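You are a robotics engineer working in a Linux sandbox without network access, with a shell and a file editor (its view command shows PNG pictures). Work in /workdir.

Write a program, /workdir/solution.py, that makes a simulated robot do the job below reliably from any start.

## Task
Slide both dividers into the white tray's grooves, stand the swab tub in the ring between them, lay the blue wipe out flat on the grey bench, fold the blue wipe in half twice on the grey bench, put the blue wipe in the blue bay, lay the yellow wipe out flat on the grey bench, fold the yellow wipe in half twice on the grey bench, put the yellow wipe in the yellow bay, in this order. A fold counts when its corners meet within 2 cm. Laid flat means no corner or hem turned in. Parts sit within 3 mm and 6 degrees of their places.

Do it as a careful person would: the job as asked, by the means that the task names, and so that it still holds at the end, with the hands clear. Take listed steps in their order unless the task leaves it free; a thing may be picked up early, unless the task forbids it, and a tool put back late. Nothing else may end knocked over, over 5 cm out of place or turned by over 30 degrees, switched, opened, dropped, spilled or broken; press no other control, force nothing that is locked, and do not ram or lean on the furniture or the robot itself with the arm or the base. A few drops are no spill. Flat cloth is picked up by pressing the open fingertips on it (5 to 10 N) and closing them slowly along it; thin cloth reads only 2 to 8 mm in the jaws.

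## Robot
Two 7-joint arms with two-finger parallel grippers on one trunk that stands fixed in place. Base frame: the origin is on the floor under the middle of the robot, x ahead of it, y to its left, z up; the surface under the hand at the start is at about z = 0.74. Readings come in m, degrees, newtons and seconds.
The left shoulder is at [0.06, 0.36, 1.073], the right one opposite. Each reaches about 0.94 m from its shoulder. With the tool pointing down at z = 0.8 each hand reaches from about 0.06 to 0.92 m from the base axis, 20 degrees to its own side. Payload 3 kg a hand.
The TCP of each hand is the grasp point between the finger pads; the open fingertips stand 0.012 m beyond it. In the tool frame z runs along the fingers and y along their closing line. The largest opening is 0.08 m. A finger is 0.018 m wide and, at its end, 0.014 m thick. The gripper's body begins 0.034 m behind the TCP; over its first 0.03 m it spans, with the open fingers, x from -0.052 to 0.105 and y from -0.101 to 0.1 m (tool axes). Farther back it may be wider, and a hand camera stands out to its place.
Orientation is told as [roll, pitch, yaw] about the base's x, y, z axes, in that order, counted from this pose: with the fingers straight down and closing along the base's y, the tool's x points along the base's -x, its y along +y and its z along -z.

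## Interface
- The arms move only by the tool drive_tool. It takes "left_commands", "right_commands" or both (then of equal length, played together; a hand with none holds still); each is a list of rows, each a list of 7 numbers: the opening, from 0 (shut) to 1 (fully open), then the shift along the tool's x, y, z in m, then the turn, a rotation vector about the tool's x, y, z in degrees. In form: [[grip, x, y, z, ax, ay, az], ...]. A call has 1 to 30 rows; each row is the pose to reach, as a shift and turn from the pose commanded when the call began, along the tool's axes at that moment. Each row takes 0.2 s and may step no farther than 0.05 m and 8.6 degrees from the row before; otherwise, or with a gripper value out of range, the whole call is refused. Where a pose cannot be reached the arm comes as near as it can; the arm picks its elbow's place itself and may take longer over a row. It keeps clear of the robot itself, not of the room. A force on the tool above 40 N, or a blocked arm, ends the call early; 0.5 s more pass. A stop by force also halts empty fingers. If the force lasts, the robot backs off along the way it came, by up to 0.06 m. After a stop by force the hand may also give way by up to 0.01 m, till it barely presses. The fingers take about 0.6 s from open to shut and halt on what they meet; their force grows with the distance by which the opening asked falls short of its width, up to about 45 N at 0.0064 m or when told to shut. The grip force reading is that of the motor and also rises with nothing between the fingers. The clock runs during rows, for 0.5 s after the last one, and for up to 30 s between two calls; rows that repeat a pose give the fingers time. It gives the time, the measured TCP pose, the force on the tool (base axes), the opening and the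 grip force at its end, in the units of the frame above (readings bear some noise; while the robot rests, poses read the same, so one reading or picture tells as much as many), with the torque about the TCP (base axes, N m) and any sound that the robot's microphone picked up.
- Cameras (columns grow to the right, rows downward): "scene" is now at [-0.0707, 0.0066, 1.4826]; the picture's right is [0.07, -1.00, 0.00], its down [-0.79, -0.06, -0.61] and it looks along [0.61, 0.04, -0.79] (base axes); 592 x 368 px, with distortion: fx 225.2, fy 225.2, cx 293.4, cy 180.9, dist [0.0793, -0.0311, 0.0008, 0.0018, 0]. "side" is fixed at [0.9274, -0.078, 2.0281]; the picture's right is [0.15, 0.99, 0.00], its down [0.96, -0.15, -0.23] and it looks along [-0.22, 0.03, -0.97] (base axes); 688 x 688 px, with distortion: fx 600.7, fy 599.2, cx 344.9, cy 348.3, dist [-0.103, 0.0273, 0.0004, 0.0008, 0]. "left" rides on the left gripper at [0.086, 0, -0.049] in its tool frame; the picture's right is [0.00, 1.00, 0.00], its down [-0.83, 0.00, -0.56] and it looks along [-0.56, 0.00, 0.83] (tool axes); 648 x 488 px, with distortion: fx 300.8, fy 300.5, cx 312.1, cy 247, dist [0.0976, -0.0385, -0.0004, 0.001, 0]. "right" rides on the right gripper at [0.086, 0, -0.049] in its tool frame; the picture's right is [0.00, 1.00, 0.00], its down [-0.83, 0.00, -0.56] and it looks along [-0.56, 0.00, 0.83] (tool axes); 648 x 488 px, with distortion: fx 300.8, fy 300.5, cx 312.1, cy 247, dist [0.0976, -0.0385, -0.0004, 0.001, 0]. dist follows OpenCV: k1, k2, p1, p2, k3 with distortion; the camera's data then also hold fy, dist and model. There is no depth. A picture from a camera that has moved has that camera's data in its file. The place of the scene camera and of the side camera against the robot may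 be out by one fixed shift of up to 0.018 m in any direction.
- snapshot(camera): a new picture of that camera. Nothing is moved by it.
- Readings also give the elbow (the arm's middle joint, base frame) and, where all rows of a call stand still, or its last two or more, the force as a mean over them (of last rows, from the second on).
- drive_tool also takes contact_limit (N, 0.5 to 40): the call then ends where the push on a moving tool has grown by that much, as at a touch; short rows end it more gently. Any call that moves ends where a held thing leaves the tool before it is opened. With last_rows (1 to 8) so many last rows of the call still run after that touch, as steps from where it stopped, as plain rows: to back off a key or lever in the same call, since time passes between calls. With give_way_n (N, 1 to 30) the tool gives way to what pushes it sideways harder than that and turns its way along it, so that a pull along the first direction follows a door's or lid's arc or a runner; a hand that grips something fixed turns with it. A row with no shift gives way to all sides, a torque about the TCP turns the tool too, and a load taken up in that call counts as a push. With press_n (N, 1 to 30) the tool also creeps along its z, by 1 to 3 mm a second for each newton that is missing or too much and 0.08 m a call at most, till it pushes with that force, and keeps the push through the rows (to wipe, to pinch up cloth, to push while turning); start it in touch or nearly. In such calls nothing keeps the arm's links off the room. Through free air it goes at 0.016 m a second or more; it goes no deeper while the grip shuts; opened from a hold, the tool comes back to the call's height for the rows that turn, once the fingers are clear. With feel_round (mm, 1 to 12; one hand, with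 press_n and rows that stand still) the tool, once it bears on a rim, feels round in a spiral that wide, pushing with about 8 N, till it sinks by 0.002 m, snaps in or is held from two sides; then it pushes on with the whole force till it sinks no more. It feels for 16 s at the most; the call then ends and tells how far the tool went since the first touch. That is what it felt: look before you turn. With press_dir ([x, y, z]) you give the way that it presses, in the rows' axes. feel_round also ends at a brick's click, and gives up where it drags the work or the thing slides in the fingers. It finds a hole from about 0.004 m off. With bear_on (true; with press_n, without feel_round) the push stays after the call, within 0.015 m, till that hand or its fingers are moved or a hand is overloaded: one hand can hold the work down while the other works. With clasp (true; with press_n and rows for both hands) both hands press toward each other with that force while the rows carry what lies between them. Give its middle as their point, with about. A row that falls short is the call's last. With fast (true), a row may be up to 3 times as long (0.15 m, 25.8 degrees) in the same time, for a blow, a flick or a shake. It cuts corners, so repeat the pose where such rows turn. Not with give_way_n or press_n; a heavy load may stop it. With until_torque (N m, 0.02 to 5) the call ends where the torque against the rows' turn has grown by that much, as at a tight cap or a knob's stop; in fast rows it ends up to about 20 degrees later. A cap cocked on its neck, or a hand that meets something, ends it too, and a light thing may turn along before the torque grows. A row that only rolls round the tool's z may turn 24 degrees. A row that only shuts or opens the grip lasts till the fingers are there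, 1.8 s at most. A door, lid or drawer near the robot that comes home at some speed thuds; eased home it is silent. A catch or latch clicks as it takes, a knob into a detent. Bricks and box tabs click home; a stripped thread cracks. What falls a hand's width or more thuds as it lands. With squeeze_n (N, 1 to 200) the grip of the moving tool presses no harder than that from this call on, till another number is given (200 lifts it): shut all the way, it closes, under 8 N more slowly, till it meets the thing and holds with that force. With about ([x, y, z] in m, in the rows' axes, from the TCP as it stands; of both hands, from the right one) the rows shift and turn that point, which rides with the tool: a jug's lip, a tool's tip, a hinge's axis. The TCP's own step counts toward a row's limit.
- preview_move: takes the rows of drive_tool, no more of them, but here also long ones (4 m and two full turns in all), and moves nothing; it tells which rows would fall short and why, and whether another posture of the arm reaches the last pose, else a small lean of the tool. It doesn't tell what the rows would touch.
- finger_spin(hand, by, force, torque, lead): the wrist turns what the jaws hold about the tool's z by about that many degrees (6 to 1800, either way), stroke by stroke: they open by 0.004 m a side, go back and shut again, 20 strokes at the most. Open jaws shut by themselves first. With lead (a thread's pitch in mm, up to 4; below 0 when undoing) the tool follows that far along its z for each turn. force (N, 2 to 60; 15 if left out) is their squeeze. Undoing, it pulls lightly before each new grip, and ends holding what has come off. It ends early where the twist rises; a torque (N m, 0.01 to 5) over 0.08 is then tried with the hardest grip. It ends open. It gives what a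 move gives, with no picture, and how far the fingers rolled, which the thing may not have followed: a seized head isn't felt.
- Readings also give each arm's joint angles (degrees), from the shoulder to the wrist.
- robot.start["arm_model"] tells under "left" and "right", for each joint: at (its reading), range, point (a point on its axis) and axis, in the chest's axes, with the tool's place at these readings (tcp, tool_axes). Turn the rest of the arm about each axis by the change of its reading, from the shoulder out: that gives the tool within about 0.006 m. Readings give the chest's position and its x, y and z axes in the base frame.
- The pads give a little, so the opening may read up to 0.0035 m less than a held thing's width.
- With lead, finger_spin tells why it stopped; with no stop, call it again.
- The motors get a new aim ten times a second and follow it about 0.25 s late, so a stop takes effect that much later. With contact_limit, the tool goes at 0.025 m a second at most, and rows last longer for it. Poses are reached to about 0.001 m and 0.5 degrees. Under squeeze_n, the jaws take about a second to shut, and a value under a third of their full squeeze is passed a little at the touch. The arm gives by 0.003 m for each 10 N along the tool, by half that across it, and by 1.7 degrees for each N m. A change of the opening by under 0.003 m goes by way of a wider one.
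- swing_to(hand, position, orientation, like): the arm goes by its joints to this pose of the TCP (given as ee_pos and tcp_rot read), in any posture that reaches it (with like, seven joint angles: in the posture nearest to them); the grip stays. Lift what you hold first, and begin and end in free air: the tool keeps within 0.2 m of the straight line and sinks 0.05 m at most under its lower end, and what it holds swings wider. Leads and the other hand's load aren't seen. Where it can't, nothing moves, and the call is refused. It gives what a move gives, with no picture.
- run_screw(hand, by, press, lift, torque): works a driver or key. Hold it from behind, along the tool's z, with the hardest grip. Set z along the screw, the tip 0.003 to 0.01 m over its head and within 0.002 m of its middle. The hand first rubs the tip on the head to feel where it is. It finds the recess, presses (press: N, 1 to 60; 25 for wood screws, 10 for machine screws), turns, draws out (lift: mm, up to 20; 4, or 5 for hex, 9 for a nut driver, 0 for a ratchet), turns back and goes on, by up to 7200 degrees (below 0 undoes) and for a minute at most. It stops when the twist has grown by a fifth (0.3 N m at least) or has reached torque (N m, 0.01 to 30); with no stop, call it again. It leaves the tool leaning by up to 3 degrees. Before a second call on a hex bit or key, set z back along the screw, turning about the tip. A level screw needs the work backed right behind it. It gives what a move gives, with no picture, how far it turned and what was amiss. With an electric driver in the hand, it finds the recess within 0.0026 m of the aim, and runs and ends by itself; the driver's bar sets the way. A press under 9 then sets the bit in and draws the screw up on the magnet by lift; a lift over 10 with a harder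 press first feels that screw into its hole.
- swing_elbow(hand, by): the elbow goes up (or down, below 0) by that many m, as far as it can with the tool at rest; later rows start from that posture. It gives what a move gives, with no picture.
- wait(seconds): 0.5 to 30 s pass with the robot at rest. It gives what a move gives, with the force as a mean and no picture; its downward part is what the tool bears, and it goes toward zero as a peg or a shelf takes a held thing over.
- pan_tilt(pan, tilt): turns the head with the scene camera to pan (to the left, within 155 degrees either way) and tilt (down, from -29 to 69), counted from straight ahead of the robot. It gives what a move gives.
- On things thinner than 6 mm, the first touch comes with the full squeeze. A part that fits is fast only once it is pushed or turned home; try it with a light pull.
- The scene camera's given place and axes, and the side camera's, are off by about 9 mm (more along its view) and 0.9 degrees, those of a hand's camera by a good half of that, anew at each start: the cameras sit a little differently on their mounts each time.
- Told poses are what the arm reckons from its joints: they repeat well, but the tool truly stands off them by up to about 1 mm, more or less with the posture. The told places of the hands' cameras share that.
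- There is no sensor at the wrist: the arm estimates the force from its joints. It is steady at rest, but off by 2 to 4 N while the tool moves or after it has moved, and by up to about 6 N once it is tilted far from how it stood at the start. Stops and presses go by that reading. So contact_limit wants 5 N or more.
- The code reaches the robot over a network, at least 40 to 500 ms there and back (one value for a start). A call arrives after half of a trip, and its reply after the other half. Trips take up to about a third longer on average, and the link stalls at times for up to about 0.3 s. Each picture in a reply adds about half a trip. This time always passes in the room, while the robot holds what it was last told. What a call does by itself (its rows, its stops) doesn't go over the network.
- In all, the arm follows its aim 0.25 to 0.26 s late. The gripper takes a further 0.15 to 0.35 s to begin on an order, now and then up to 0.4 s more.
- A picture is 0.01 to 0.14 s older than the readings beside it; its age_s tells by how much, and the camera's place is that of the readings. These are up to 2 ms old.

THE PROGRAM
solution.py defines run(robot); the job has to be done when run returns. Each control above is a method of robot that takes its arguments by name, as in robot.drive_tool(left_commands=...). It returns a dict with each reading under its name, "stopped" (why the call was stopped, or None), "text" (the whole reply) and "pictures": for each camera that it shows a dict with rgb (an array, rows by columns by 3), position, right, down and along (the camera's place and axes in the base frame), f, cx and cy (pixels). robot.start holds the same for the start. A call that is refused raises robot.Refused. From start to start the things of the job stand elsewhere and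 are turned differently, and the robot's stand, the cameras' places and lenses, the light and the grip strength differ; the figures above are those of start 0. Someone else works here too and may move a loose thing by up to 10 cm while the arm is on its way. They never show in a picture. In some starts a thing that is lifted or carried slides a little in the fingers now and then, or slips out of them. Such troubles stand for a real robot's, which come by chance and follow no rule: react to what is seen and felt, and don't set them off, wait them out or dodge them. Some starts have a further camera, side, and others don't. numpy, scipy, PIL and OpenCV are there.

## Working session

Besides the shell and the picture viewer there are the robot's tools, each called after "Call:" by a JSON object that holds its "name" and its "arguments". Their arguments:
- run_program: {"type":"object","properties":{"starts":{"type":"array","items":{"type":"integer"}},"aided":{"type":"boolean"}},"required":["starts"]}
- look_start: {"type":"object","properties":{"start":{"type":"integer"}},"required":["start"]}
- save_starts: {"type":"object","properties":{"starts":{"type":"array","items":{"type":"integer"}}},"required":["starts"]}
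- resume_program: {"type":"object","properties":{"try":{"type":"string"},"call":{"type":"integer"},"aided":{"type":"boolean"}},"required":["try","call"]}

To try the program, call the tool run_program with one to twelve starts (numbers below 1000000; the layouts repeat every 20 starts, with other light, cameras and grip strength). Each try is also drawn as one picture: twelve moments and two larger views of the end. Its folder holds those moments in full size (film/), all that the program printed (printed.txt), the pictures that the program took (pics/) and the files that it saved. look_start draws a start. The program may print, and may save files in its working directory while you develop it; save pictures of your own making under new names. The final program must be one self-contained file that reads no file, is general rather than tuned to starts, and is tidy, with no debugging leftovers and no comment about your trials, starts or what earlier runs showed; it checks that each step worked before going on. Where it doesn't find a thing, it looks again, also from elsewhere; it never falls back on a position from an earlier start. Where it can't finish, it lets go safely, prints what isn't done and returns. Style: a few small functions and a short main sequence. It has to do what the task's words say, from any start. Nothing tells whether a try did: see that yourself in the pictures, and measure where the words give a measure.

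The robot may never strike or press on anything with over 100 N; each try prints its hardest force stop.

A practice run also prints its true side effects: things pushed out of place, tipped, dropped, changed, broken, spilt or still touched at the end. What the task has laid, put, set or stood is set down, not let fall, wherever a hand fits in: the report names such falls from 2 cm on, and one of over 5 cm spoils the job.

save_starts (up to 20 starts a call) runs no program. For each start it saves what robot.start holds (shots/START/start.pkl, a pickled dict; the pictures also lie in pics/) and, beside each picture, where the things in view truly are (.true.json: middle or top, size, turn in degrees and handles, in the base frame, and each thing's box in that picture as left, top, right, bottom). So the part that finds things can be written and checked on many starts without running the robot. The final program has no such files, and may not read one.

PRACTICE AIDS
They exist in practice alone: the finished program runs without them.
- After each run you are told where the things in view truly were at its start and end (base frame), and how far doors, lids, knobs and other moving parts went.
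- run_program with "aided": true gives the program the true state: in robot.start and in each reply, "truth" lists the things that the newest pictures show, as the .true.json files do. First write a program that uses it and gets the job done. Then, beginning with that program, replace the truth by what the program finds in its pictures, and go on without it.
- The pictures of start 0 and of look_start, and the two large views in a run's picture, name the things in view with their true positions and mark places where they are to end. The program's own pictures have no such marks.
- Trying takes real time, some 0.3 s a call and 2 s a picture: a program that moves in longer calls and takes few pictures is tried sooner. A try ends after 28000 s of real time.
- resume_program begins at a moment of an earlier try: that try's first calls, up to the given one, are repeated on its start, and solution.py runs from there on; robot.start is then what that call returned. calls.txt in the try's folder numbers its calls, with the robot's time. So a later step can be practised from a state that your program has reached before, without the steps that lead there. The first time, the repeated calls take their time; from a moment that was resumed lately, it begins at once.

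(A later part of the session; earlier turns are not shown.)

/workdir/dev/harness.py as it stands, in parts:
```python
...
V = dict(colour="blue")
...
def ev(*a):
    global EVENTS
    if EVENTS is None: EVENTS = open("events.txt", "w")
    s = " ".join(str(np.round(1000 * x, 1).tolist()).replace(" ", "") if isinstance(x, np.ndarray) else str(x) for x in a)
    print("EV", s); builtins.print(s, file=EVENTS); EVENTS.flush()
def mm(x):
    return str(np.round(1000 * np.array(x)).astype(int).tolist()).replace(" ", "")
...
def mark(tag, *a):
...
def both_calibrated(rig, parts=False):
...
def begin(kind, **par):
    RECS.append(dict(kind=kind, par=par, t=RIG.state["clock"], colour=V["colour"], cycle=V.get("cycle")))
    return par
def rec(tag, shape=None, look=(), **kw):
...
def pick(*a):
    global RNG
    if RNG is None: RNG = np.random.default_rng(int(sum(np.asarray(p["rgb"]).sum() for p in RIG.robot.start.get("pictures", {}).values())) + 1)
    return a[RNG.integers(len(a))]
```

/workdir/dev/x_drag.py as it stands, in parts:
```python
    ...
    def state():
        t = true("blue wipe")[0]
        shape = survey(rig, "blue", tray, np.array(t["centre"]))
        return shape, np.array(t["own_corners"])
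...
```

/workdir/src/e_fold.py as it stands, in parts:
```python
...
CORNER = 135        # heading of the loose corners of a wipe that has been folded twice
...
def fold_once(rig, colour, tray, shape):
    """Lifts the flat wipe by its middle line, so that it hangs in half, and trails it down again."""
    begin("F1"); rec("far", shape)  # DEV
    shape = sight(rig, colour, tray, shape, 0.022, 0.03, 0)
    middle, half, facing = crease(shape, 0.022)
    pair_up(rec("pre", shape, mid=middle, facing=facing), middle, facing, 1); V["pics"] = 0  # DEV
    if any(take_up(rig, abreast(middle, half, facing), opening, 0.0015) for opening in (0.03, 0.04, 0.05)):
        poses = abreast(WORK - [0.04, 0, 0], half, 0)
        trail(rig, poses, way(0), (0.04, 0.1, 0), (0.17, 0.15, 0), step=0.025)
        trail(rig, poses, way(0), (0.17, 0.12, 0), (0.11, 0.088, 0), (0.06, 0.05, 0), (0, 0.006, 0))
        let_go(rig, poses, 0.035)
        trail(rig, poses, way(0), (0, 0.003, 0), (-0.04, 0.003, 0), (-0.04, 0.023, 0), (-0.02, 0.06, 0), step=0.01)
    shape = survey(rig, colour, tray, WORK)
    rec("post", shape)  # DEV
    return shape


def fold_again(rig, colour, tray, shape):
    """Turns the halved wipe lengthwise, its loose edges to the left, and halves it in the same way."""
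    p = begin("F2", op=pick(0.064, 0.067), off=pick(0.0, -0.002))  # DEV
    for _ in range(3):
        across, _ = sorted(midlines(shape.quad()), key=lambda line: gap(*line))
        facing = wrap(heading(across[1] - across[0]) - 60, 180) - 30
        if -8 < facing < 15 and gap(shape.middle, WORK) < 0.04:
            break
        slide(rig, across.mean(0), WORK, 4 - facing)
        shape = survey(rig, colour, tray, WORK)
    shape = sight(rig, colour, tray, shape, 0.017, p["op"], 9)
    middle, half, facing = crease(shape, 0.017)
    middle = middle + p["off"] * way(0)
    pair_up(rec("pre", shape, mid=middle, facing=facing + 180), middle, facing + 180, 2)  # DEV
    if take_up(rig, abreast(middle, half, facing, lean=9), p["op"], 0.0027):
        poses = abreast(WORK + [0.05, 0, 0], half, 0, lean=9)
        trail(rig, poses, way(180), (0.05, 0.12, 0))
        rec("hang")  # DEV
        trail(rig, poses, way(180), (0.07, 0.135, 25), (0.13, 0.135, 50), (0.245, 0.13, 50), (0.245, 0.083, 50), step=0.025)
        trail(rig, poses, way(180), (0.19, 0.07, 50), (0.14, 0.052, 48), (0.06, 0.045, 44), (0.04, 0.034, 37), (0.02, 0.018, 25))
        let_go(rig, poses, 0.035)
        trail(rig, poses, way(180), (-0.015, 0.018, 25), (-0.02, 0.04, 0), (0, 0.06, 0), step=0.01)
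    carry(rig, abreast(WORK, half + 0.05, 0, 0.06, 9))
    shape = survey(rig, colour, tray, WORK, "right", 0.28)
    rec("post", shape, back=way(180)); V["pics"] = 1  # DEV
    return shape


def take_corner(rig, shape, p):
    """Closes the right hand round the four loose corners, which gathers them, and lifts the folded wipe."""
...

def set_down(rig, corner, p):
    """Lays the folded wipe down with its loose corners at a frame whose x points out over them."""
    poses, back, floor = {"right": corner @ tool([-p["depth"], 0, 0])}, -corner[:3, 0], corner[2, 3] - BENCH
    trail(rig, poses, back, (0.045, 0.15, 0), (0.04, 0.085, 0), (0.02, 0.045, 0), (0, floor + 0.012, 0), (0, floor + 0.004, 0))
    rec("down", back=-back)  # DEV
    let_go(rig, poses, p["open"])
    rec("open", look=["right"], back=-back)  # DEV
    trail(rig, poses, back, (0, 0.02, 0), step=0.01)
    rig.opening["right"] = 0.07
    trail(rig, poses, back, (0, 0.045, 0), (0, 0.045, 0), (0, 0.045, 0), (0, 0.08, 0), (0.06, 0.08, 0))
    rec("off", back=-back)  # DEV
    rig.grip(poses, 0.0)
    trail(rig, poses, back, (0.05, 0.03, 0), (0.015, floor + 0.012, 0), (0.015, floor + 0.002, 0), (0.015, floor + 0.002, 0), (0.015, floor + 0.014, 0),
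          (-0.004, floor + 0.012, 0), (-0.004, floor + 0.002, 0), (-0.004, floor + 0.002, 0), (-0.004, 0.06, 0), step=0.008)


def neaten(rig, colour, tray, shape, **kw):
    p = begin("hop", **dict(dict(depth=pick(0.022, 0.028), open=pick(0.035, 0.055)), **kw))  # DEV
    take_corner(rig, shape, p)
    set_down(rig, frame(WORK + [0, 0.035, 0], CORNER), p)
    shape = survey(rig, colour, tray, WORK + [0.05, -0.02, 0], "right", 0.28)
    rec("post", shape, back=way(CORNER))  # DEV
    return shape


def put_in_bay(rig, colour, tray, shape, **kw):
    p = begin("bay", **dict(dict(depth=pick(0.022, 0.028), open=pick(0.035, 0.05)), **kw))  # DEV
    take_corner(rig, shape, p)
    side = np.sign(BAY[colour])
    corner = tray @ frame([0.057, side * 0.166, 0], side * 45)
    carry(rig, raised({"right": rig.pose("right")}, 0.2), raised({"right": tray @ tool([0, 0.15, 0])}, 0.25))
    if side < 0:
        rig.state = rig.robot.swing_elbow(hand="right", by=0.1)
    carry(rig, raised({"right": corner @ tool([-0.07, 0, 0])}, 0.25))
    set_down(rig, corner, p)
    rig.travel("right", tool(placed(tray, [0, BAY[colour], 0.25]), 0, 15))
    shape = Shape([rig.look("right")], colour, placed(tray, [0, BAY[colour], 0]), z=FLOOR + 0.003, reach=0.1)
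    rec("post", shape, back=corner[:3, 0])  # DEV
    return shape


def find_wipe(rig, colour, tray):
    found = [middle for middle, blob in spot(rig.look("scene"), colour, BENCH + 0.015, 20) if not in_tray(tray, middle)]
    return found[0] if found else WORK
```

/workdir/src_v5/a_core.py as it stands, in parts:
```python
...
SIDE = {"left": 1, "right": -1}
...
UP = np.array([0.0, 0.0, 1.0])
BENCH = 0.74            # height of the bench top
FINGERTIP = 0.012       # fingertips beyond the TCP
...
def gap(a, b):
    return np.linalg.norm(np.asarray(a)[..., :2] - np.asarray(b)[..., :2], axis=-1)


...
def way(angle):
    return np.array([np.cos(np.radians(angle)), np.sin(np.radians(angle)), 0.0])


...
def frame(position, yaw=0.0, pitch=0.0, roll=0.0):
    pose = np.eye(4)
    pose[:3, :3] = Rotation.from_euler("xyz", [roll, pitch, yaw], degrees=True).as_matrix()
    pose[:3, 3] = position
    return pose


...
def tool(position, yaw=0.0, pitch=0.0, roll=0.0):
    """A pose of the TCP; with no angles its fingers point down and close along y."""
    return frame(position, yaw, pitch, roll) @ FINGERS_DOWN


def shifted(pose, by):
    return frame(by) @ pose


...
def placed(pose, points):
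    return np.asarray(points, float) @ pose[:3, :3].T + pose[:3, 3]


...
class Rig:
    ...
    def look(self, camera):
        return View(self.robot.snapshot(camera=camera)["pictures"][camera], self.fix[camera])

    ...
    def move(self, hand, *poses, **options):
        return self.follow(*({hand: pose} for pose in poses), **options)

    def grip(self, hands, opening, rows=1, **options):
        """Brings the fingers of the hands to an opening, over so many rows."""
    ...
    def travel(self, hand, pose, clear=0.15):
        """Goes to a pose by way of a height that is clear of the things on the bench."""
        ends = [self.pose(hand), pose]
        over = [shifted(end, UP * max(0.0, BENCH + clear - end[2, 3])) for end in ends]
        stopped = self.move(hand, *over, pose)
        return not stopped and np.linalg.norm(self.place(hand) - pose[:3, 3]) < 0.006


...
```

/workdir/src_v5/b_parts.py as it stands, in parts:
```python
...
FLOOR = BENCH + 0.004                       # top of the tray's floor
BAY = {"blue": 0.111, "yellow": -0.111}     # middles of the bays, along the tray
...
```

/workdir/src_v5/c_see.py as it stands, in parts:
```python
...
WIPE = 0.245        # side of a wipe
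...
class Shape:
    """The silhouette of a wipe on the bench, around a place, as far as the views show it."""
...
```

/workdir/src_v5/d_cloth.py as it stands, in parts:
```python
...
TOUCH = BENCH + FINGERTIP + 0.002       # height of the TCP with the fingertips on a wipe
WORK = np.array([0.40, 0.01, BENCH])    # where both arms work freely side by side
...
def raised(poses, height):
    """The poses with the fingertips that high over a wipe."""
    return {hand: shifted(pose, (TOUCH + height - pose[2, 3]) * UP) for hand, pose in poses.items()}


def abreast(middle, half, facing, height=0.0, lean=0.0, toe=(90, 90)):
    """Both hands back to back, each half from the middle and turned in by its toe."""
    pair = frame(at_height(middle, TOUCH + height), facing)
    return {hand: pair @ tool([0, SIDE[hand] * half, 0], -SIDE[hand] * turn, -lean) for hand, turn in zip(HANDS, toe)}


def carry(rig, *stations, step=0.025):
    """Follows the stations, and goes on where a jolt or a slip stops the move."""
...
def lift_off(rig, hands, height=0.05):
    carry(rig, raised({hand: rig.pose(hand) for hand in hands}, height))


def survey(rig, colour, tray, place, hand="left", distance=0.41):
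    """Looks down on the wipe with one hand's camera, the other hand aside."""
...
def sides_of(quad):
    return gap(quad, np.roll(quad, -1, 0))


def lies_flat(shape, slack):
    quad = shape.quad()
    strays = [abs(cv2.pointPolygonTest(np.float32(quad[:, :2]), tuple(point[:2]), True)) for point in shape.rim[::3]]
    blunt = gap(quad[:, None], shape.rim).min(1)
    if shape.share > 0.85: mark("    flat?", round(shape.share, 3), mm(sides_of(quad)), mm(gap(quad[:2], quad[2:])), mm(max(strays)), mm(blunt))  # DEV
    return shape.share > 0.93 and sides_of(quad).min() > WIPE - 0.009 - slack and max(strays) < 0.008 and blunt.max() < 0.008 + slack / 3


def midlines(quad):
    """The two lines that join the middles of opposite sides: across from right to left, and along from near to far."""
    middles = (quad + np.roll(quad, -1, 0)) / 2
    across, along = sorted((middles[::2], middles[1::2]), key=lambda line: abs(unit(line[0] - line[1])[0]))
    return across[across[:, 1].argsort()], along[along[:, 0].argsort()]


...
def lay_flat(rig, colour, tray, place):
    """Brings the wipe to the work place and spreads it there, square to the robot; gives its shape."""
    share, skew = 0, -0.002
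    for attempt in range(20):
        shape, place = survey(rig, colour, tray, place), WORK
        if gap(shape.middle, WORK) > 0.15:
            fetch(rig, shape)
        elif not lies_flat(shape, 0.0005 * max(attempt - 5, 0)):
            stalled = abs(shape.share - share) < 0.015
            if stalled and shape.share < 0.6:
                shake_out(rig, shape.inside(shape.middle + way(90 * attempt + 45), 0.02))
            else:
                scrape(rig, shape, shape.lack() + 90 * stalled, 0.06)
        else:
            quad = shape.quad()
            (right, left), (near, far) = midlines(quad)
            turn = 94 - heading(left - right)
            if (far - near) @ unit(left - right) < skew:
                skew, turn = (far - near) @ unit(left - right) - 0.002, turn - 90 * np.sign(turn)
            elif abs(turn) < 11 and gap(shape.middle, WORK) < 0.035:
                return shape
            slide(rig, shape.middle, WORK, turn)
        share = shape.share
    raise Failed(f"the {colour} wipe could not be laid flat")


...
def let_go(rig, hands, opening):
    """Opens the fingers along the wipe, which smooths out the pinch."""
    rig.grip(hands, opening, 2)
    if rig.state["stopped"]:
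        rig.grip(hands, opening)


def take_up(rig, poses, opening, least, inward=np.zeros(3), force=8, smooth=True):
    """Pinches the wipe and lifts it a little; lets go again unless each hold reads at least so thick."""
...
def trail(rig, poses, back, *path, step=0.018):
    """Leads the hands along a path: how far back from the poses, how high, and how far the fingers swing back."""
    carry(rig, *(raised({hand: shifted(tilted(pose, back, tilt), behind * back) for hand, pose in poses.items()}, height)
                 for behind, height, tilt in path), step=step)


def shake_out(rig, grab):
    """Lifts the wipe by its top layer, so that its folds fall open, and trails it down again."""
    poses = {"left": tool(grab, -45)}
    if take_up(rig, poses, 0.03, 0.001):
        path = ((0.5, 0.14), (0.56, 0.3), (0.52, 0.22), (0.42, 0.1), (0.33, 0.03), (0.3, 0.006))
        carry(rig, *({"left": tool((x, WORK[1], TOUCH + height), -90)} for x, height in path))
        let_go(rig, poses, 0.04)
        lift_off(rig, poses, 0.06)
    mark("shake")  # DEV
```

```bash
cd /workdir; python3 - <<'EOF'
import re
p='src/d_cloth.py'; s=open(p).read()
old=s[s.index("def lies_flat"):s.index("def midlines")]
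new='''def is_even(shape, folds, slack=0.0):
    """Whether the outline is that of a wipe which lies flat, or is folded corner on corner so many times."""
    quad = shape.quad()
    sizes = np.sort(sides_of(quad)) / WIPE * np.repeat([(1, 1), (2, 1), (2, 2)][folds], 2)
    strays = max(abs(cv2.pointPolygonTest(np.float32(quad[:, :2]), tuple(point[:2]), True)) for point in shape.rim[::3])
    blunt = gap(quad[:, None], shape.rim).min(1).max()
    if shape.share > 0.85 or folds: mark("    even?", folds, round(shape.share, 3), mm(sides_of(quad)), mm(strays), mm(blunt))  # DEV
    return (sizes.min() > (0.963, 0.93, 0.86)[folds] - slack and sizes.max() < 1.06 + slack and shape.share * 2 ** folds > 0.93
            and strays < 0.008 + slack / 20 and blunt < (0.011 if folds else 0.008) + slack / 12)


'''
s=s.replace(old,new).replace("lies_flat(shape, 0.0005 * max(attempt - 5, 0))","is_even(shape, 0, 0.002 * max(attempt - 5, 0))")
s=s.replace("            if stalled and shape.share < 0.6:","            if (stalled or attempt == 0) and shape.share < 0.6:")
old=s[s.index("def shake_out"):]
new='''def shake_out(rig, grab):
    """Lifts the wipe by its top layer, so that its folds fall open, and trails it down again."""
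    if take_up(rig, {"left": tool(grab, -45)}, 0.03, 0.001):
        drape(rig, "left")
    mark("shake")  # DEV


def drape(rig, hand):
    """Trails a hanging wipe down on the work place."""
    path = ((0.56, 0.3), (0.52, 0.22), (0.42, 0.1), (0.33, 0.03), (0.3, 0.006))
    carry(rig, *({hand: tool((x, WORK[1], TOUCH + height), -90 * SIDE[hand])} for x, height in path))
    let_go(rig, [hand], 0.04)
    lift_off(rig, [hand], 0.06)
'''
s=s.replace(old,new)
open(p,'w').write(s)

p='src/e_fold.py'; s=open(p).read()
s=s.replace("if any(take_up(rig, abreast(middle, half, facing), opening, 0.0015) for opening in (0.03, 0.04, 0.05)):","if take_up(rig, abreast(middle, half, facing), 0.03, 0.00175):")
s=s.replace('off=pick(0.0, -0.002))','off=pick(0.0, 0.0015))')
old=s[s.index("def set_down"):s.index("def find_wipe")]
new='''def set_down(rig, corner, p):
    """Lays the folded wipe down with its loose corners at a frame whose x points out over them."""
    poses, back, floor = {"right": corner @ tool([-p["depth"], 0, 0])}, -corner[:3, 0], corner[2, 3] - BENCH
    h = p["h"]
    trail(rig, poses, back, (0.045, 0.15, 0), (0.04, 0.085, 0), *([(0.02, 0.045, 0)] if h < 0.03 else []), (0, floor + h + 0.008, 0), (0, floor + h, 0))
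    rec("down", back=-back)  # DEV
    let_go(rig, poses, 0.035 if h < 0.03 else 0.07)
    rec("open", back=-back)  # DEV
    if h < 0.03:
        trail(rig, poses, back, (0, 0.025, 0), step=0.01)
        rig.opening["right"] = 0.07
        trail(rig, poses, back, (0, 0.045, 0), (0, 0.045, 0), (0, 0.045, 0), (0, 0.08, 0), (0.055, 0.08, 0))
    else:
        trail(rig, poses, back, (0, 0.08, 0), (0.055, 0.08, 0))
    rec("off", back=-back)  # DEV
    rig.grip(poses, 0.0)
    trail(rig, poses, back, *((behind, floor + height, 0) for behind in (0.055, 0.04, 0.026, 0.013, 0, -0.012)
                              for height in (0.034, 0.012, 0.002, 0.002, 0.034)), (-0.012, 0.06, 0), step=0.022)


def neaten(rig, colour, tray, shape, **kw):
    p = begin("hop", **dict(dict(depth=pick(0.022, 0.028), h=pick(0.004, 0.02, 0.042)), **kw))  # DEV
    take_corner(rig, shape, p)
    set_down(rig, frame(WORK + [0, 0.035, 0], CORNER), p)
    shape = survey(rig, colour, tray, WORK + [0.05, -0.02, 0], "right", 0.28)
    rec("post", shape, back=way(CORNER))  # DEV
    return shape


def bay_corner(tray, colour):
    side = np.sign(BAY[colour])
    return tray @ frame([0.066, side * 0.174, 0], side * 45)


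def cross_to(rig, tray, colour):
    """Takes the right hand high over the tray's parts to a bay."""
    carry(rig, raised({"right": rig.pose("right")}, 0.2), raised({"right": tray @ tool([0, 0.15, 0])}, 0.25),
          raised({"right": bay_corner(tray, colour) @ tool([-0.07, 0, 0])}, 0.25))


def put_in_bay(rig, colour, tray, shape, **kw):
    p = begin("bay", **dict(dict(depth=pick(0.022, 0.028), h=pick(0.004, 0.02, 0.042)), **kw))  # DEV
    take_corner(rig, shape, p)
    cross_to(rig, tray, colour)
    set_down(rig, bay_corner(tray, colour), p)
    rig.travel("right", tool(placed(tray, [0, BAY[colour], 0.25]), 0, 15))
    shape = Shape([rig.look("right")], colour, placed(tray, [0, BAY[colour], 0]), z=FLOOR + 0.003, reach=0.1)
    rec("post", shape, back=bay_corner(tray, colour)[:3, 0])  # DEV
    return shape


def take_back(rig, colour, tray):
    """Brings a wipe that lies badly in its bay back to the work place."""
    rig.opening["right"] = 0.04
    pose = bay_corner(tray, colour) @ tool([-0.06, 0, FINGERTIP])
    rig.travel("right", shifted(pose, 0.035 * UP))
    rig.move("right", pose, contact_limit=8)
    rig.grip(["right"], 0.0, 4)
    rig.grip(["right"], 0.0)
    lift_off(rig, ["right"], 0.36)
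    drape(rig, "right")
    mark("back")  # DEV


'''
s=s.replace(old,new)
open(p,'w').write(s)
EOF
cat > dev/x_b6.py <<'EOF'

def cycle(rig, colour, tray, place):
    for attempt in range(3):
        begin("flat")
        shape, place = lay_flat(rig, colour, tray, place), WORK
        rec("post", shape)
        shape = fold_once(rig, colour, tray, shape)
        if not is_even(shape, 1): ev("BAD1"); continue
        shape = fold_again(rig, colour, tray, shape)
        if shape.share > 0.3: ev("BAD2"); continue
        for k in range(2):
            shape = neaten(rig, colour, tray, shape)
            if is_even(shape, 2):
                return put_in_bay(rig, colour, tray, shape)
            ev("BAD3")

def experiment(rig):
    tray = both_calibrated(rig, True)
    for V["cycle"], colour in enumerate(("blue", "yellow", "yellow")):
        V["colour"] = colour
        ev("CYCLE")
        if V["cycle"] == 2:
            if rig.state["clock"] > 750: break
            colour = V["colour"] = pick("blue", "yellow")
            take_back(rig, colour, tray)
        cycle(rig, colour, tray, find_wipe(rig, colour, tray) if V["cycle"] < 2 else WORK)
EOF
./mk.sh x_b6.py
```

```text
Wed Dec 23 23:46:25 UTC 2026
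```

Call:
{"name": "run_program", "arguments": {"starts": [123,124,125,126,127,128,129,131,134,135,140,153], "aided": true}}

```text
start 123: the program ran to its end; ended at 1185 s after 602 calls; force stops 1, the hardest at 40 N; side effects: none; picture: runs/047_start123/film.png
truly, at the start (base frame, m): red divider middle [0.795, -0.312, 0.774], turned -96.0 degrees; red divider middle [0.838, -0.316, 0.774], turned -96.0 degrees; swab tub middle [0.788, -0.166, 0.785], turned 70.0 degrees; blue wipe middle [0.693, 0.393, 0.76], its own corners [[0.632, 0.452, 0.741], [0.615, 0.366, 0.741], [0.679, 0.309, 0.741], [0.775, 0.453, 0.745]], 32% lying open; grey bench top [0.62, 0.052, 0.74], turned -90.0 degrees; blue bay top [0.64, -0.187, 0.744], turned 180.0 degrees; yellow wipe middle [0.723, 0.1, 0.756], its own corners [[0.755, 0.063, 0.741], [0.803, 0.145, 0.779], [0.685, 0.211, 0.741], [0.63, 0.009, 0.743]], 42% lying open; yellow bay top [0.64, -0.409, 0.744], turned 180.0 degrees; white tray middle [0.64, -0.298, 0.762], turned 180.0 degrees; black slotted rest middle [0.816, -0.314, 0.75], turned -96.0 degrees
truly, at the end (base frame, m): red divider middle [0.64, -0.332, 0.772], turned 180.0 degrees; red divider middle [0.64, -0.274, 0.772], turned 180.0 degrees; swab tub middle [0.64, -0.303, 0.789], turned -35.0 degrees; blue wipe middle [0.662, -0.178, 0.751], its own corners [[0.726, -0.147, 0.75], [0.725, -0.151, 0.77], [0.726, -0.139, 0.768], [0.726, -0.143, 0.763]], 25% lying open; grey bench top [0.62, 0.052, 0.74], turned -90.0 degrees; blue bay top [0.641, -0.192, 0.744], turned 180.0 degrees; yellow wipe middle [0.642, -0.422, 0.75], its own corners [[0.684, -0.485, 0.759], [0.666, -0.474, 0.745], [0.706, -0.477, 0.75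], [0.684, -0.484, 0.754]], 26% lying open; yellow bay top [0.64, -0.414, 0.744], turned 180.0 degrees; white tray middle [0.64, -0.303, 0.762], turned 180.0 degrees; black slotted rest middle [0.816, -0.314, 0.75], turned -96.0 degrees
real 2438 elbows [0.45, -0.3589]

start 124: the program ran to its end; ended at 2438 s after 1129 calls; force stops 2, the hardest at 40 N; side effects: none; picture: runs/047_start124/film.png
truly, at the start (base frame, m): red divider middle [0.839, -0.273, 0.774], turned -86.0 degrees; red divider middle [0.883, -0.27, 0.774], turned -86.0 degrees; swab tub middle [0.773, -0.015, 0.785], turned -66.0 degrees; blue wipe middle [0.641, 0.398, 0.76], its own corners [[0.567, 0.417, 0.742], [0.586, 0.33, 0.741], [0.659, 0.294, 0.741], [0.713, 0.483, 0.745]], 36% lying open; grey bench top [0.62, 0.052, 0.74], turned -90.0 degrees; blue bay top [0.64, -0.187, 0.744], turned 180.0 degrees; yellow wipe middle [0.701, 0.117, 0.753], its own corners [[0.721, 0.088, 0.747], [0.755, 0.193, 0.742], [0.653, 0.213, 0.741], [0.648, -0.001, 0.743]], 42% lying open; yellow bay top [0.64, -0.409, 0.744], turned 180.0 degrees; white tray middle [0.64, -0.298, 0.762], turned 180.0 degrees; black slotted rest middle [0.861, -0.272, 0.75], turned -86.0 degrees
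truly, at the end (base frame, m): red divider middle [0.646, -0.326, 0.772], turned 178.0 degrees; red divider middle [0.648, -0.268, 0.772], turned 178.0 degrees; swab tub middle [0.647, -0.297, 0.789], turned 175.0 degrees; blue wipe middle [0.656, -0.179, 0.748], its own corners [[0.726, -0.138, 0.759], [0.727, -0.135, 0.752], [0.727, -0.132, 0.751], [0.726, -0.136, 0.745]], 26% lying open; grey bench top [0.62, 0.052, 0.74], turned -90.0 degrees; blue bay top [0.649, -0.187, 0.744], turned 178.0 degrees; yellow wipe middle [0.461, -0.014, 0.745], its own corners [[0.398, 0.034, 0.752], [0.412, 0.049, 0.743], [0.403, 0.05, 0.742], [0.397, 0.035, 0.75]], 27% lying open; yellow bay top [0.643, -0.409, 0.744], turned 178.0 degrees; white tray middle [0.646, -0.298, 0.762], turned 178.0 degrees
real 4412 elbows [0.462, -0.362]

start 125: the program ran to its end; ended at 1429 s after 774 calls; force stops 2, the hardest at 40 N; side effects: none; picture: runs/047_start125/film.png
truly, at the start (base frame, m): red divider middle [0.778, -0.306, 0.774], turned -83.0 degrees; red divider middle [0.821, -0.3, 0.774], turned -83.0 degrees; swab tub middle [0.869, -0.039, 0.785], turned -48.0 degrees; blue wipe middle [0.634, 0.424, 0.758], its own corners [[0.59, 0.472, 0.741], [0.557, 0.397, 0.741], [0.609, 0.329, 0.741], [0.739, 0.453, 0.745]], 35% lying open; grey bench top [0.62, 0.052, 0.74], turned -90.0 degrees; blue bay top [0.64, -0.187, 0.744], turned 180.0 degrees; yellow wipe middle [0.716, 0.098, 0.755], its own corners [[0.749, 0.073, 0.745], [0.762, 0.186, 0.769], [0.677, 0.193, 0.741], [0.667, -0.021, 0.743]], 40% lying open; yellow bay top [0.64, -0.409, 0.744], turned 180.0 degrees; white tray middle [0.64, -0.298, 0.762], turned 180.0 degrees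; black slotted rest middle [0.799, -0.303, 0.75], turned -83.0 degrees
truly, at the end (base frame, m): red divider middle [0.641, -0.331, 0.772], turned -178.0 degrees; red divider middle [0.64, -0.274, 0.772], turned -178.0 degrees; swab tub middle [0.641, -0.302, 0.789], turned -141.0 degrees; blue wipe middle [0.388, 0.025, 0.745], its own corners [[0.457, -0.097, 0.741], [0.263, -0.054, 0.774], [0.471, 0.031, 0.744], [0.5, 0.139, 0.741]], 61% lying open; grey bench top [0.62, 0.052, 0.74], turned -90.0 degrees; blue bay top [0.638, -0.192, 0.744], turned -178.0 degrees; yellow wipe middle [0.644, -0.428, 0.751], its own corners [[0.686, -0.482, 0.749], [0.708, -0.466, 0.745], [0.703, -0.486, 0.753], [0.704, -0.484, 0.749]], 26% lying open; yellow bay top [0.644, -0.414, 0.744], turned -178.0 degrees; white tray middle [0.641, -0.303, 0.762], turned -178.0 degrees; black slotted rest middle [0.8, -0.303, 0.75], turned -83.0 degrees
tion.py", line 770, in lay_flat
    raise Failed(f"the {colour} wipe could not be laid flat")
<run_path>.Failed: the blue wipe could not be laid flat

real 2949 elbows [0.4492, -0.3589]

start 126: the program ran to its end; ended at 1305 s after 706 calls; force stops 2, the hardest at 40 N; side effects: none; picture: runs/047_start126/film.png
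truly, at the start (base frame, m): red divider middle [0.793, -0.316, 0.774], turned -111.0 degrees; red divider middle [0.834, -0.333, 0.774], turned -111.0 degrees; swab tub middle [0.868, -0.104, 0.785], turned -23.0 degrees; blue wipe middle [0.686, 0.41, 0.756], its own corners [[0.636, 0.464, 0.741], [0.609, 0.399, 0.741], [0.679, 0.289, 0.742], [0.781, 0.454, 0.745]], 35% lying open; grey bench top [0.62, 0.052, 0.74], turned -90.0 degrees; blue bay top [0.64, -0.187, 0.744], turned 180.0 degrees; yellow wipe middle [0.79, 0.093, 0.756], its own corners [[0.83, 0.067, 0.741], [0.836, 0.187, 0.741], [0.764, 0.175, 0.745], [0.741, -0.019, 0.745]], 37% lying open; yellow bay top [0.64, -0.409, 0.744], turned 180.0 degrees; white tray middle [0.64, -0.298, 0.762], turned 180.0 degrees
truly, at the end (base frame, m): red divider middle [0.644, -0.318, 0.772], turned 179.0 degrees; red divider middle [0.644, -0.26, 0.772], turned 179.0 degrees; swab tub middle [0.644, -0.289, 0.789], turned -131.0 degrees; blue wipe middle [0.655, -0.165, 0.75], its own corners [[0.696, -0.099, 0.745], [0.695, -0.099, 0.746], [0.694, -0.099, 0.754], [0.698, -0.113, 0.745]], 26% lying open; grey bench top [0.62, 0.052, 0.74], turned -90.0 degrees; blue bay top [0.645, -0.177, 0.744], turned 179.0 degrees; yellow wipe middle [0.4, 0.013, 0.744], its own corners [[0.449, -0.086, 0.743], [0.509, 0.131, 0.743], [0.27, 0.115, 0.743], [0.291, -0.112, 0.743]], 85% lying open; yellow bay top [0.643, -0.399, 0.744], turned 179.0 degrees; white tray middle [0.644, -0.288, 0.762], turned 179.0 degrees; black slotted rest middle [0.813, -0.324, 0.75], turned -111.0 degrees
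on.py", line 770, in lay_flat
    raise Failed(f"the {colour} wipe could not be laid flat")
<run_path>.Failed: the yellow wipe could not be laid flat

real 2557 elbows [0.4629, -0.363]

start 127: the program ran to its end; ended at 1120 s after 527 calls; force stops 2, the hardest at 40 N; side effects: none; picture: runs/047_start127/film.png
truly, at the start (base frame, m): red divider middle [0.805, -0.308, 0.774], turned -111.0 degrees; red divider middle [0.846, -0.324, 0.774], turned -111.0 degrees; swab tub middle [0.833, -0.005, 0.785], turned -55.0 degrees; blue wipe middle [0.664, 0.406, 0.757], its own corners [[0.613, 0.418, 0.741], [0.618, 0.336, 0.745], [0.721, 0.307, 0.744], [0.718, 0.497, 0.746]], 37% lying open; grey bench top [0.62, 0.052, 0.74], turned -90.0 degrees; blue bay top [0.64, -0.187, 0.744], turned 180.0 degrees; yellow wipe middle [0.735, 0.11, 0.755], its own corners [[0.754, 0.07, 0.741], [0.819, 0.146, 0.769], [0.664, 0.217, 0.741], [0.672, 0.008, 0.744]], 40% lying open; yellow bay top [0.64, -0.409, 0.744], turned 180.0 degrees; white tray middle [0.64, -0.298, 0.762], turned 180.0 degrees; black slotted rest middle [0.826, -0.316, 0.75], turned -111.0 degrees
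truly, at the end (base frame, m): red divider middle [0.643, -0.315, 0.772], turned 180.0 degrees; red divider middle [0.643, -0.258, 0.772], turned 180.0 degrees; swab tub middle [0.644, -0.287, 0.789], turned -163.0 degrees; blue wipe middle [0.656, -0.169, 0.75], its own corners [[0.713, -0.103, 0.752], [0.715, -0.108, 0.745], [0.707, -0.113, 0.759], [0.709, -0.114, 0.754]], 27% lying open; grey bench top [0.62, 0.052, 0.74], turned -90.0 degrees; blue bay top [0.644, -0.176, 0.744], turned 180.0 degrees; yellow wipe middle [0.651, -0.412, 0.75], its own corners [[0.715, -0.475, 0.746], [0.689, -0.455, 0.745], [0.7, -0.472, 0.753], [0.698, -0.473, 0.75]], 26% lying open; yellow bay top [0.643, -0.398, 0.744], turned 180.0 degrees; white tray middle [0.643, -0.287, 0.762], turned 180.0 degrees; black slotted rest middle [0.826, -0.316, 0.75], turned -111.0 degrees
real 2453 elbows [0.444, -0.3611]

start 128: the program ran to its end; ended at 657 s after 346 calls; force stops 1, the hardest at 40 N; side effects: none; picture: runs/047_start128/film.png
truly, at the start (base frame, m): red divider middle [0.791, -0.253, 0.774], turned -87.0 degrees; red divider middle [0.835, -0.251, 0.774], turned -87.0 degrees; swab tub middle [0.765, 0.014, 0.785], turned -134.0 degrees; blue wipe middle [0.636, 0.381, 0.758], its own corners [[0.57, 0.433, 0.741], [0.545, 0.347, 0.741], [0.638, 0.279, 0.741], [0.719, 0.454, 0.745]], 35% lying open; grey bench top [0.62, 0.052, 0.74], turned -90.0 degrees; blue bay top [0.64, -0.187, 0.744], turned 180.0 degrees; yellow wipe middle [0.729, 0.118, 0.755], its own corners [[0.767, 0.065, 0.741], [0.823, 0.164, 0.753], [0.689, 0.229, 0.741], [0.659, 0.021, 0.742]], 41% lying open; yellow bay top [0.64, -0.409, 0.744], turned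 180.0 degrees; white tray middle [0.64, -0.298, 0.762], turned 180.0 degrees; black slotted rest middle [0.813, -0.252, 0.75], turned -87.0 degrees
truly, at the end (base frame, m): red divider middle [0.646, -0.337, 0.772], turned 180.0 degrees; red divider middle [0.646, -0.279, 0.772], turned 180.0 degrees; swab tub middle [0.645, -0.308, 0.789], turned 109.0 degrees; blue wipe middle [0.669, -0.199, 0.75], its own corners [[0.721, -0.137, 0.747], [0.726, -0.141, 0.754], [0.716, -0.128, 0.748], [0.718, -0.136, 0.748]], 25% lying open; grey bench top [0.62, 0.052, 0.74], turned -90.0 degrees; blue bay top [0.646, -0.197, 0.744], turned 180.0 degrees; yellow wipe middle [0.654, -0.429, 0.748], its own corners [[0.715, -0.483, 0.753], [0.709, -0.491, 0.745], [0.709, -0.489, 0.757], [0.711, -0.49, 0.752]], 27% lying open; yellow bay top [0.646, -0.419, 0.744], turned 180.0 degrees; white tray middle [0.646, -0.308, 0.762], turned 180.0 degrees; black slotted rest middle [0.814, -0.252, 0.75], turned -86.0 degrees
 "solution.py", line 554, in __init__
    raise Failed(f"the {colour} wipe is not where it was")
<run_path>.Failed: the blue wipe is not where it was

real 1631 elbows [0.4221, -0.365]

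start 129: the program ran to its end; ended at 479 s after 273 calls; force stops 0; side effects: none; picture: runs/047_start129/film.png
truly, at the start (base frame, m): red divider middle [0.812, -0.229, 0.774], turned -108.0 degrees; red divider middle [0.854, -0.242, 0.774], turned -108.0 degrees; swab tub middle [0.752, -0.049, 0.785], turned 128.0 degrees; blue wipe middle [0.724, 0.392, 0.759], its own corners [[0.656, 0.408, 0.741], [0.681, 0.324, 0.741], [0.761, 0.298, 0.741], [0.77, 0.486, 0.745]], 33% lying open; grey bench top [0.62, 0.052, 0.74], turned -90.0 degrees; blue bay top [0.64, -0.187, 0.744], turned 180.0 degrees; yellow wipe middle [0.74, 0.113, 0.754], its own corners [[0.76, 0.07, 0.744], [0.802, 0.183, 0.76], [0.705, 0.212, 0.741], [0.695, 0.004, 0.747]], 38% lying open; yellow bay top [0.64, -0.409, 0.744], turned 180.0 degrees; white tray middle [0.64, -0.298, 0.762], turned 180.0 degrees; black slotted rest middle [0.833, -0.235, 0.75], turned -108.0 degrees
truly, at the end (base frame, m): red divider middle [0.642, -0.326, 0.772], turned 180.0 degrees; red divider middle [0.642, -0.269, 0.772], turned 180.0 degrees; swab tub middle [0.642, -0.298, 0.789], turned 14.0 degrees; blue wipe middle [0.414, 0.014, 0.743], its own corners [[0.554, -0.084, 0.741], [0.315, -0.083, 0.742], [0.309, 0.157, 0.741], [0.37, -0.037, 0.747]], 67% lying open; grey bench top [0.62, 0.052, 0.74], turned -90.0 degrees; blue bay top [0.642, -0.187, 0.744], turned 180.0 degrees; yellow wipe middle [0.74, 0.113, 0.754], its own corners [[0.76, 0.07, 0.744], [0.802, 0.183, 0.76], [0.705, 0.212, 0.741], [0.695, 0.004, 0.747]], 38% lying open; yellow bay top [0.641, -0.409, 0.744], turned 180.0 degrees; white tray middle [0.641, -0.298, 0.762], turned 180.0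 degrees; black slotted rest middle [0.833, -0.235, 0.75], turned -108.0 degrees
tion.py", line 770, in lay_flat
    raise Failed(f"the {colour} wipe could not be laid flat")
<run_path>.Failed: the blue wipe could not be laid flat

real 1313 elbows [0.3822, -0.3579]

start 131: the program ran to its end; ended at 921 s after 428 calls; force stops 0; side effects: none; picture: runs/047_start131/film.png
truly, at the start (base frame, m): red divider middle [0.777, -0.239, 0.774], turned -99.0 degrees; red divider middle [0.82, -0.246, 0.774], turned -99.0 degrees; swab tub middle [0.68, -0.018, 0.785], turned -155.0 degrees; blue wipe middle [0.658, 0.434, 0.758], its own corners [[0.607, 0.449, 0.741], [0.624, 0.37, 0.752], [0.66, 0.337, 0.741], [0.749, 0.492, 0.748]], 31% lying open; grey bench top [0.62, 0.052, 0.74], turned -90.0 degrees; blue bay top [0.64, -0.187, 0.744], turned 180.0 degrees; yellow wipe middle [0.818, 0.145, 0.757], its own corners [[0.858, 0.11, 0.741], [0.862, 0.23, 0.762], [0.766, 0.224, 0.743], [0.803, 0.032, 0.747]], 34% lying open; yellow bay top [0.64, -0.409, 0.744], turned 180.0 degrees; white tray middle [0.64, -0.298, 0.762], turned 180.0 degrees; black slotted rest middle [0.799, -0.243, 0.75], turned -99.0 degrees
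truly, at the end (base frame, m): red divider middle [0.641, -0.33, 0.772], turned -180.0 degrees; red divider middle [0.641, -0.272, 0.772], turned -180.0 degrees; swab tub middle [0.641, -0.302, 0.789], turned 86.0 degrees; blue wipe middle [0.657, -0.177, 0.751], its own corners [[0.722, -0.131, 0.745], [0.712, -0.122, 0.752], [0.709, -0.115, 0.747], [0.719, -0.124, 0.746]], 25% lying open; grey bench top [0.62, 0.052, 0.74], turned -90.0 degrees; blue bay top [0.64, -0.19, 0.744], turned -180.0 degrees; yellow wipe middle [0.647, -0.424, 0.748], its own corners [[0.701, -0.483, 0.752], [0.693, -0.491, 0.745], [0.705, -0.487, 0.748], [0.704, -0.482, 0.75]], 26% lying open; yellow bay top [0.641, -0.412, 0.744], turned -180.0 degrees; white tray middle [0.641, -0.301, 0.762], turned -180.0 degrees; black slotted rest middle [0.799, -0.243, 0.75], turned -99.0 degrees
real 2139 elbows [0.4491, -0.3539]

start 134: the program ran to its end; ended at 1032 s after 543 calls; force stops 0; side effects: none; picture: runs/047_start134/film.png
truly, at the start (base frame, m): red divider middle [0.842, -0.238, 0.774], turned -85.0 degrees; red divider middle [0.886, -0.234, 0.774], turned -85.0 degrees; swab tub middle [0.733, -0.033, 0.785], turned 53.0 degrees; blue wipe middle [0.656, 0.395, 0.759], its own corners [[0.615, 0.438, 0.741], [0.584, 0.361, 0.741], [0.618, 0.308, 0.742], [0.752, 0.426, 0.746]], 33% lying open; grey bench top [0.62, 0.052, 0.74], turned -90.0 degrees; blue bay top [0.64, -0.187, 0.744], turned 180.0 degrees; yellow wipe middle [0.76, 0.086, 0.755], its own corners [[0.804, 0.049, 0.741], [0.815, 0.171, 0.746], [0.676, 0.15, 0.741], [0.748, -0.017, 0.755]], 38% lying open; yellow bay top [0.64, -0.409, 0.744], turned 180.0 degrees; white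 tray middle [0.64, -0.298, 0.762], turned 180.0 degrees; black slotted rest middle [0.864, -0.236, 0.75], turned -85.0 degrees
truly, at the end (base frame, m): red divider middle [0.646, -0.321, 0.772], turned 179.0 degrees; red divider middle [0.647, -0.263, 0.773], turned 179.0 degrees; swab tub middle [0.649, -0.29, 0.796], turned -64.0 degrees; blue wipe middle [0.652, -0.177, 0.748], its own corners [[0.713, -0.117, 0.747], [0.719, -0.13, 0.745], [0.713, -0.126, 0.757], [0.709, -0.117, 0.748]], 27% lying open; grey bench top [0.62, 0.052, 0.74], turned -90.0 degrees; blue bay top [0.649, -0.182, 0.744], turned 179.0 degrees; yellow wipe middle [0.411, 0.009, 0.75], its own corners [[0.498, 0.128, 0.745], [0.383, -0.004, 0.76], [0.284, -0.083, 0.741], [0.424, 0.0, 0.741]], 32% lying open; yellow bay top [0.646, -0.404, 0.744], turned 179.0 degrees; white tray middle [0.647, -0.293, 0.762], turned 179.0 degrees; black slotted rest middle [0.864, -0.236, 0.75], turned -85.0 degrees
on.py", line 770, in lay_flat
    raise Failed(f"the {colour} wipe could not be laid flat")
<run_path>.Failed: the yellow wipe could not be laid flat

real 2388 elbows [0.4501, -0.354]

start 135: the program ran to its end; ended at 924 s after 513 calls; force stops 1, the hardest at 40 N; side effects: none; picture: runs/047_start135/film.png
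truly, at the start (base frame, m): red divider middle [0.836, -0.243, 0.774], turned -87.0 degrees; red divider middle [0.88, -0.24, 0.774], turned -87.0 degrees; swab tub middle [0.742, -0.016, 0.785], turned -27.0 degrees; blue wipe middle [0.704, 0.385, 0.758], its own corners [[0.626, 0.411, 0.741], [0.629, 0.341, 0.741], [0.719, 0.281, 0.748], [0.771, 0.466, 0.745]], 34% lying open; grey bench top [0.62, 0.052, 0.74], turned -90.0 degrees; blue bay top [0.64, -0.187, 0.744], turned 180.0 degrees; yellow wipe middle [0.727, 0.099, 0.754], its own corners [[0.78, 0.037, 0.744], [0.81, 0.172, 0.762], [0.651, 0.188, 0.741], [0.68, -0.018, 0.749]], 47% lying open; yellow bay top [0.64, -0.409, 0.744], turned 180.0 degrees; white tray middle [0.64, -0.298, 0.762], turned 180.0 degrees
truly, at the end (base frame, m): red divider middle [0.64, -0.327, 0.772], turned 180.0 degrees; red divider middle [0.641, -0.27, 0.772], turned 180.0 degrees; swab tub middle [0.641, -0.3, 0.789], turned 126.0 degrees; blue wipe middle [0.652, -0.166, 0.752], its own corners [[0.714, -0.109, 0.745], [0.712, -0.133, 0.745], [0.719, -0.125, 0.755], [0.715, -0.121, 0.75]], 24% lying open; grey bench top [0.62, 0.052, 0.74], turned -90.0 degrees; blue bay top [0.641, -0.188, 0.744], turned 180.0 degrees; yellow wipe middle [0.404, 0.031, 0.747], its own corners [[0.434, 0.143, 0.741], [0.352, 0.05, 0.741], [0.294, -0.08, 0.743], [0.419, 0.016, 0.741]], 55% lying open; yellow bay top [0.64, -0.41, 0.744], turned 180.0 degrees; white tray middle [0.641, -0.299, 0.762], turned 180.0 degrees; black slotted rest middle [0.858, -0.242, 0.75], turned -87.0 degrees
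on.py", line 770, in lay_flat
    raise Failed(f"the {colour} wipe could not be laid flat")
<run_path>.Failed: the yellow wipe could not be laid flat

real 2034 elbows [0.4261, -0.3899]

start 140: the program ran to its end; ended at 547 s after 289 calls; force stops 0; side effects: none; picture: runs/047_start140/film.png
truly, at the start (base frame, m): red divider middle [0.792, -0.352, 0.774], turned -83.0 degrees; red divider middle [0.836, -0.346, 0.774], turned -83.0 degrees; swab tub middle [0.794, -0.056, 0.785], turned -125.0 degrees; blue wipe middle [0.674, 0.419, 0.758], its own corners [[0.61, 0.477, 0.741], [0.615, 0.39, 0.741], [0.664, 0.314, 0.741], [0.759, 0.481, 0.745]], 32% lying open; grey bench top [0.62, 0.052, 0.74], turned -90.0 degrees; blue bay top [0.64, -0.187, 0.744], turned 180.0 degrees; yellow wipe middle [0.702, 0.123, 0.755], its own corners [[0.743, 0.062, 0.741], [0.78, 0.173, 0.764], [0.65, 0.233, 0.741], [0.632, 0.016, 0.745]], 43% lying open; yellow bay top [0.64, -0.409, 0.744], turned 180.0 degrees; white tray middle [0.64, -0.298, 0.762], turned 180.0 degrees; black slotted rest middle [0.814, -0.349, 0.75], turned -83.0 degrees
truly, at the end (base frame, m): red divider middle [0.641, -0.328, 0.772], turned 180.0 degrees; red divider middle [0.641, -0.27, 0.772], turned -180.0 degrees; swab tub middle [0.64, -0.298, 0.789], turned 121.0 degrees; blue wipe middle [0.381, 0.032, 0.757], its own corners [[0.403, -0.006, 0.741], [0.47, 0.05, 0.741], [0.412, 0.018, 0.741], [0.413, 0.039, 0.775]], 21% lying open; grey bench top [0.62, 0.052, 0.74], turned -90.0 degrees; blue bay top [0.641, -0.187, 0.744], turned -180.0 degrees; yellow wipe middle [0.702, 0.123, 0.755], its own corners [[0.743, 0.062, 0.741], [0.78, 0.173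, 0.764], [0.65, 0.233, 0.741], [0.632, 0.016, 0.745]], 43% lying open; yellow bay top [0.641, -0.409, 0.744], turned -180.0 degrees; white tray middle [0.641, -0.298, 0.762], turned -180.0 degrees; black slotted rest middle [0.814, -0.349, 0.75], turned -83.0 degrees
tion.py", line 770, in lay_flat
    raise Failed(f"the {colour} wipe could not be laid flat")
<run_path>.Failed: the blue wipe could not be laid flat

real 1564 elbows [0.391, -0.3589]

start 153: the program ran to its end; ended at 1099 s after 539 calls; force stops 0; side effects: none; picture: runs/047_start153/film.png
truly, at the start (base frame, m): red divider middle [0.806, -0.373, 0.774], turned -117.0 degrees; red divider middle [0.845, -0.394, 0.774], turned -117.0 degrees; swab tub middle [0.716, -0.089, 0.785], turned -150.0 degrees; blue wipe middle [0.717, 0.312, 0.758], its own corners [[0.645, 0.371, 0.744], [0.645, 0.277, 0.741], [0.7, 0.226, 0.743], [0.807, 0.375, 0.746]], 34% lying open; grey bench top [0.62, 0.002, 0.74], turned -90.0 degrees; blue bay top [0.64, -0.237, 0.744], turned 180.0 degrees; yellow wipe middle [0.721, 0.026, 0.756], its own corners [[0.733, -0.03, 0.741], [0.812, 0.035, 0.773], [0.68, 0.143, 0.741], [0.634, -0.059, 0.742]], 40% lying open; yellow bay top [0.64, -0.459, 0.744], turned 180.0 degrees; white tray middle [0.64, -0.348, 0.762], turned 180.0 degrees; black slotted rest middle [0.825, -0.383, 0.75], turned -117.0 degrees
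truly, at the end (base frame, m): red divider middle [0.642, -0.374, 0.772], turned 180.0 degrees; red divider middle [0.643, -0.315, 0.772], turned 180.0 degrees; swab tub middle [0.642, -0.344, 0.789], turned 98.0 degrees; blue wipe middle [0.657, -0.226, 0.75], its own corners [[0.713, -0.17, 0.756], [0.711, -0.166, 0.745], [0.717, -0.168, 0.745], [0.712, -0.168, 0.755]], 26% lying open; grey bench top [0.62, 0.002, 0.74], turned -90.0 degrees; blue bay top [0.643, -0.234, 0.744], turned 180.0 degrees; yellow wipe middle [0.664, -0.476, 0.75], its own corners [[0.72, -0.534, 0.745], [0.696, -0.53, 0.745], [0.72, -0.535, 0.75], [0.718, -0.535, 0.746]], 24% lying open; yellow bay top [0.643, -0.456, 0.744], turned 180.0 degrees; white tray middle [0.643, -0.345, 0.762], turned 180.0 degrees; black slotted rest middle [0.825, -0.383, 0.75], turned -117.0 degrees
real 2289 elbows [0.4459, -0.374]
```

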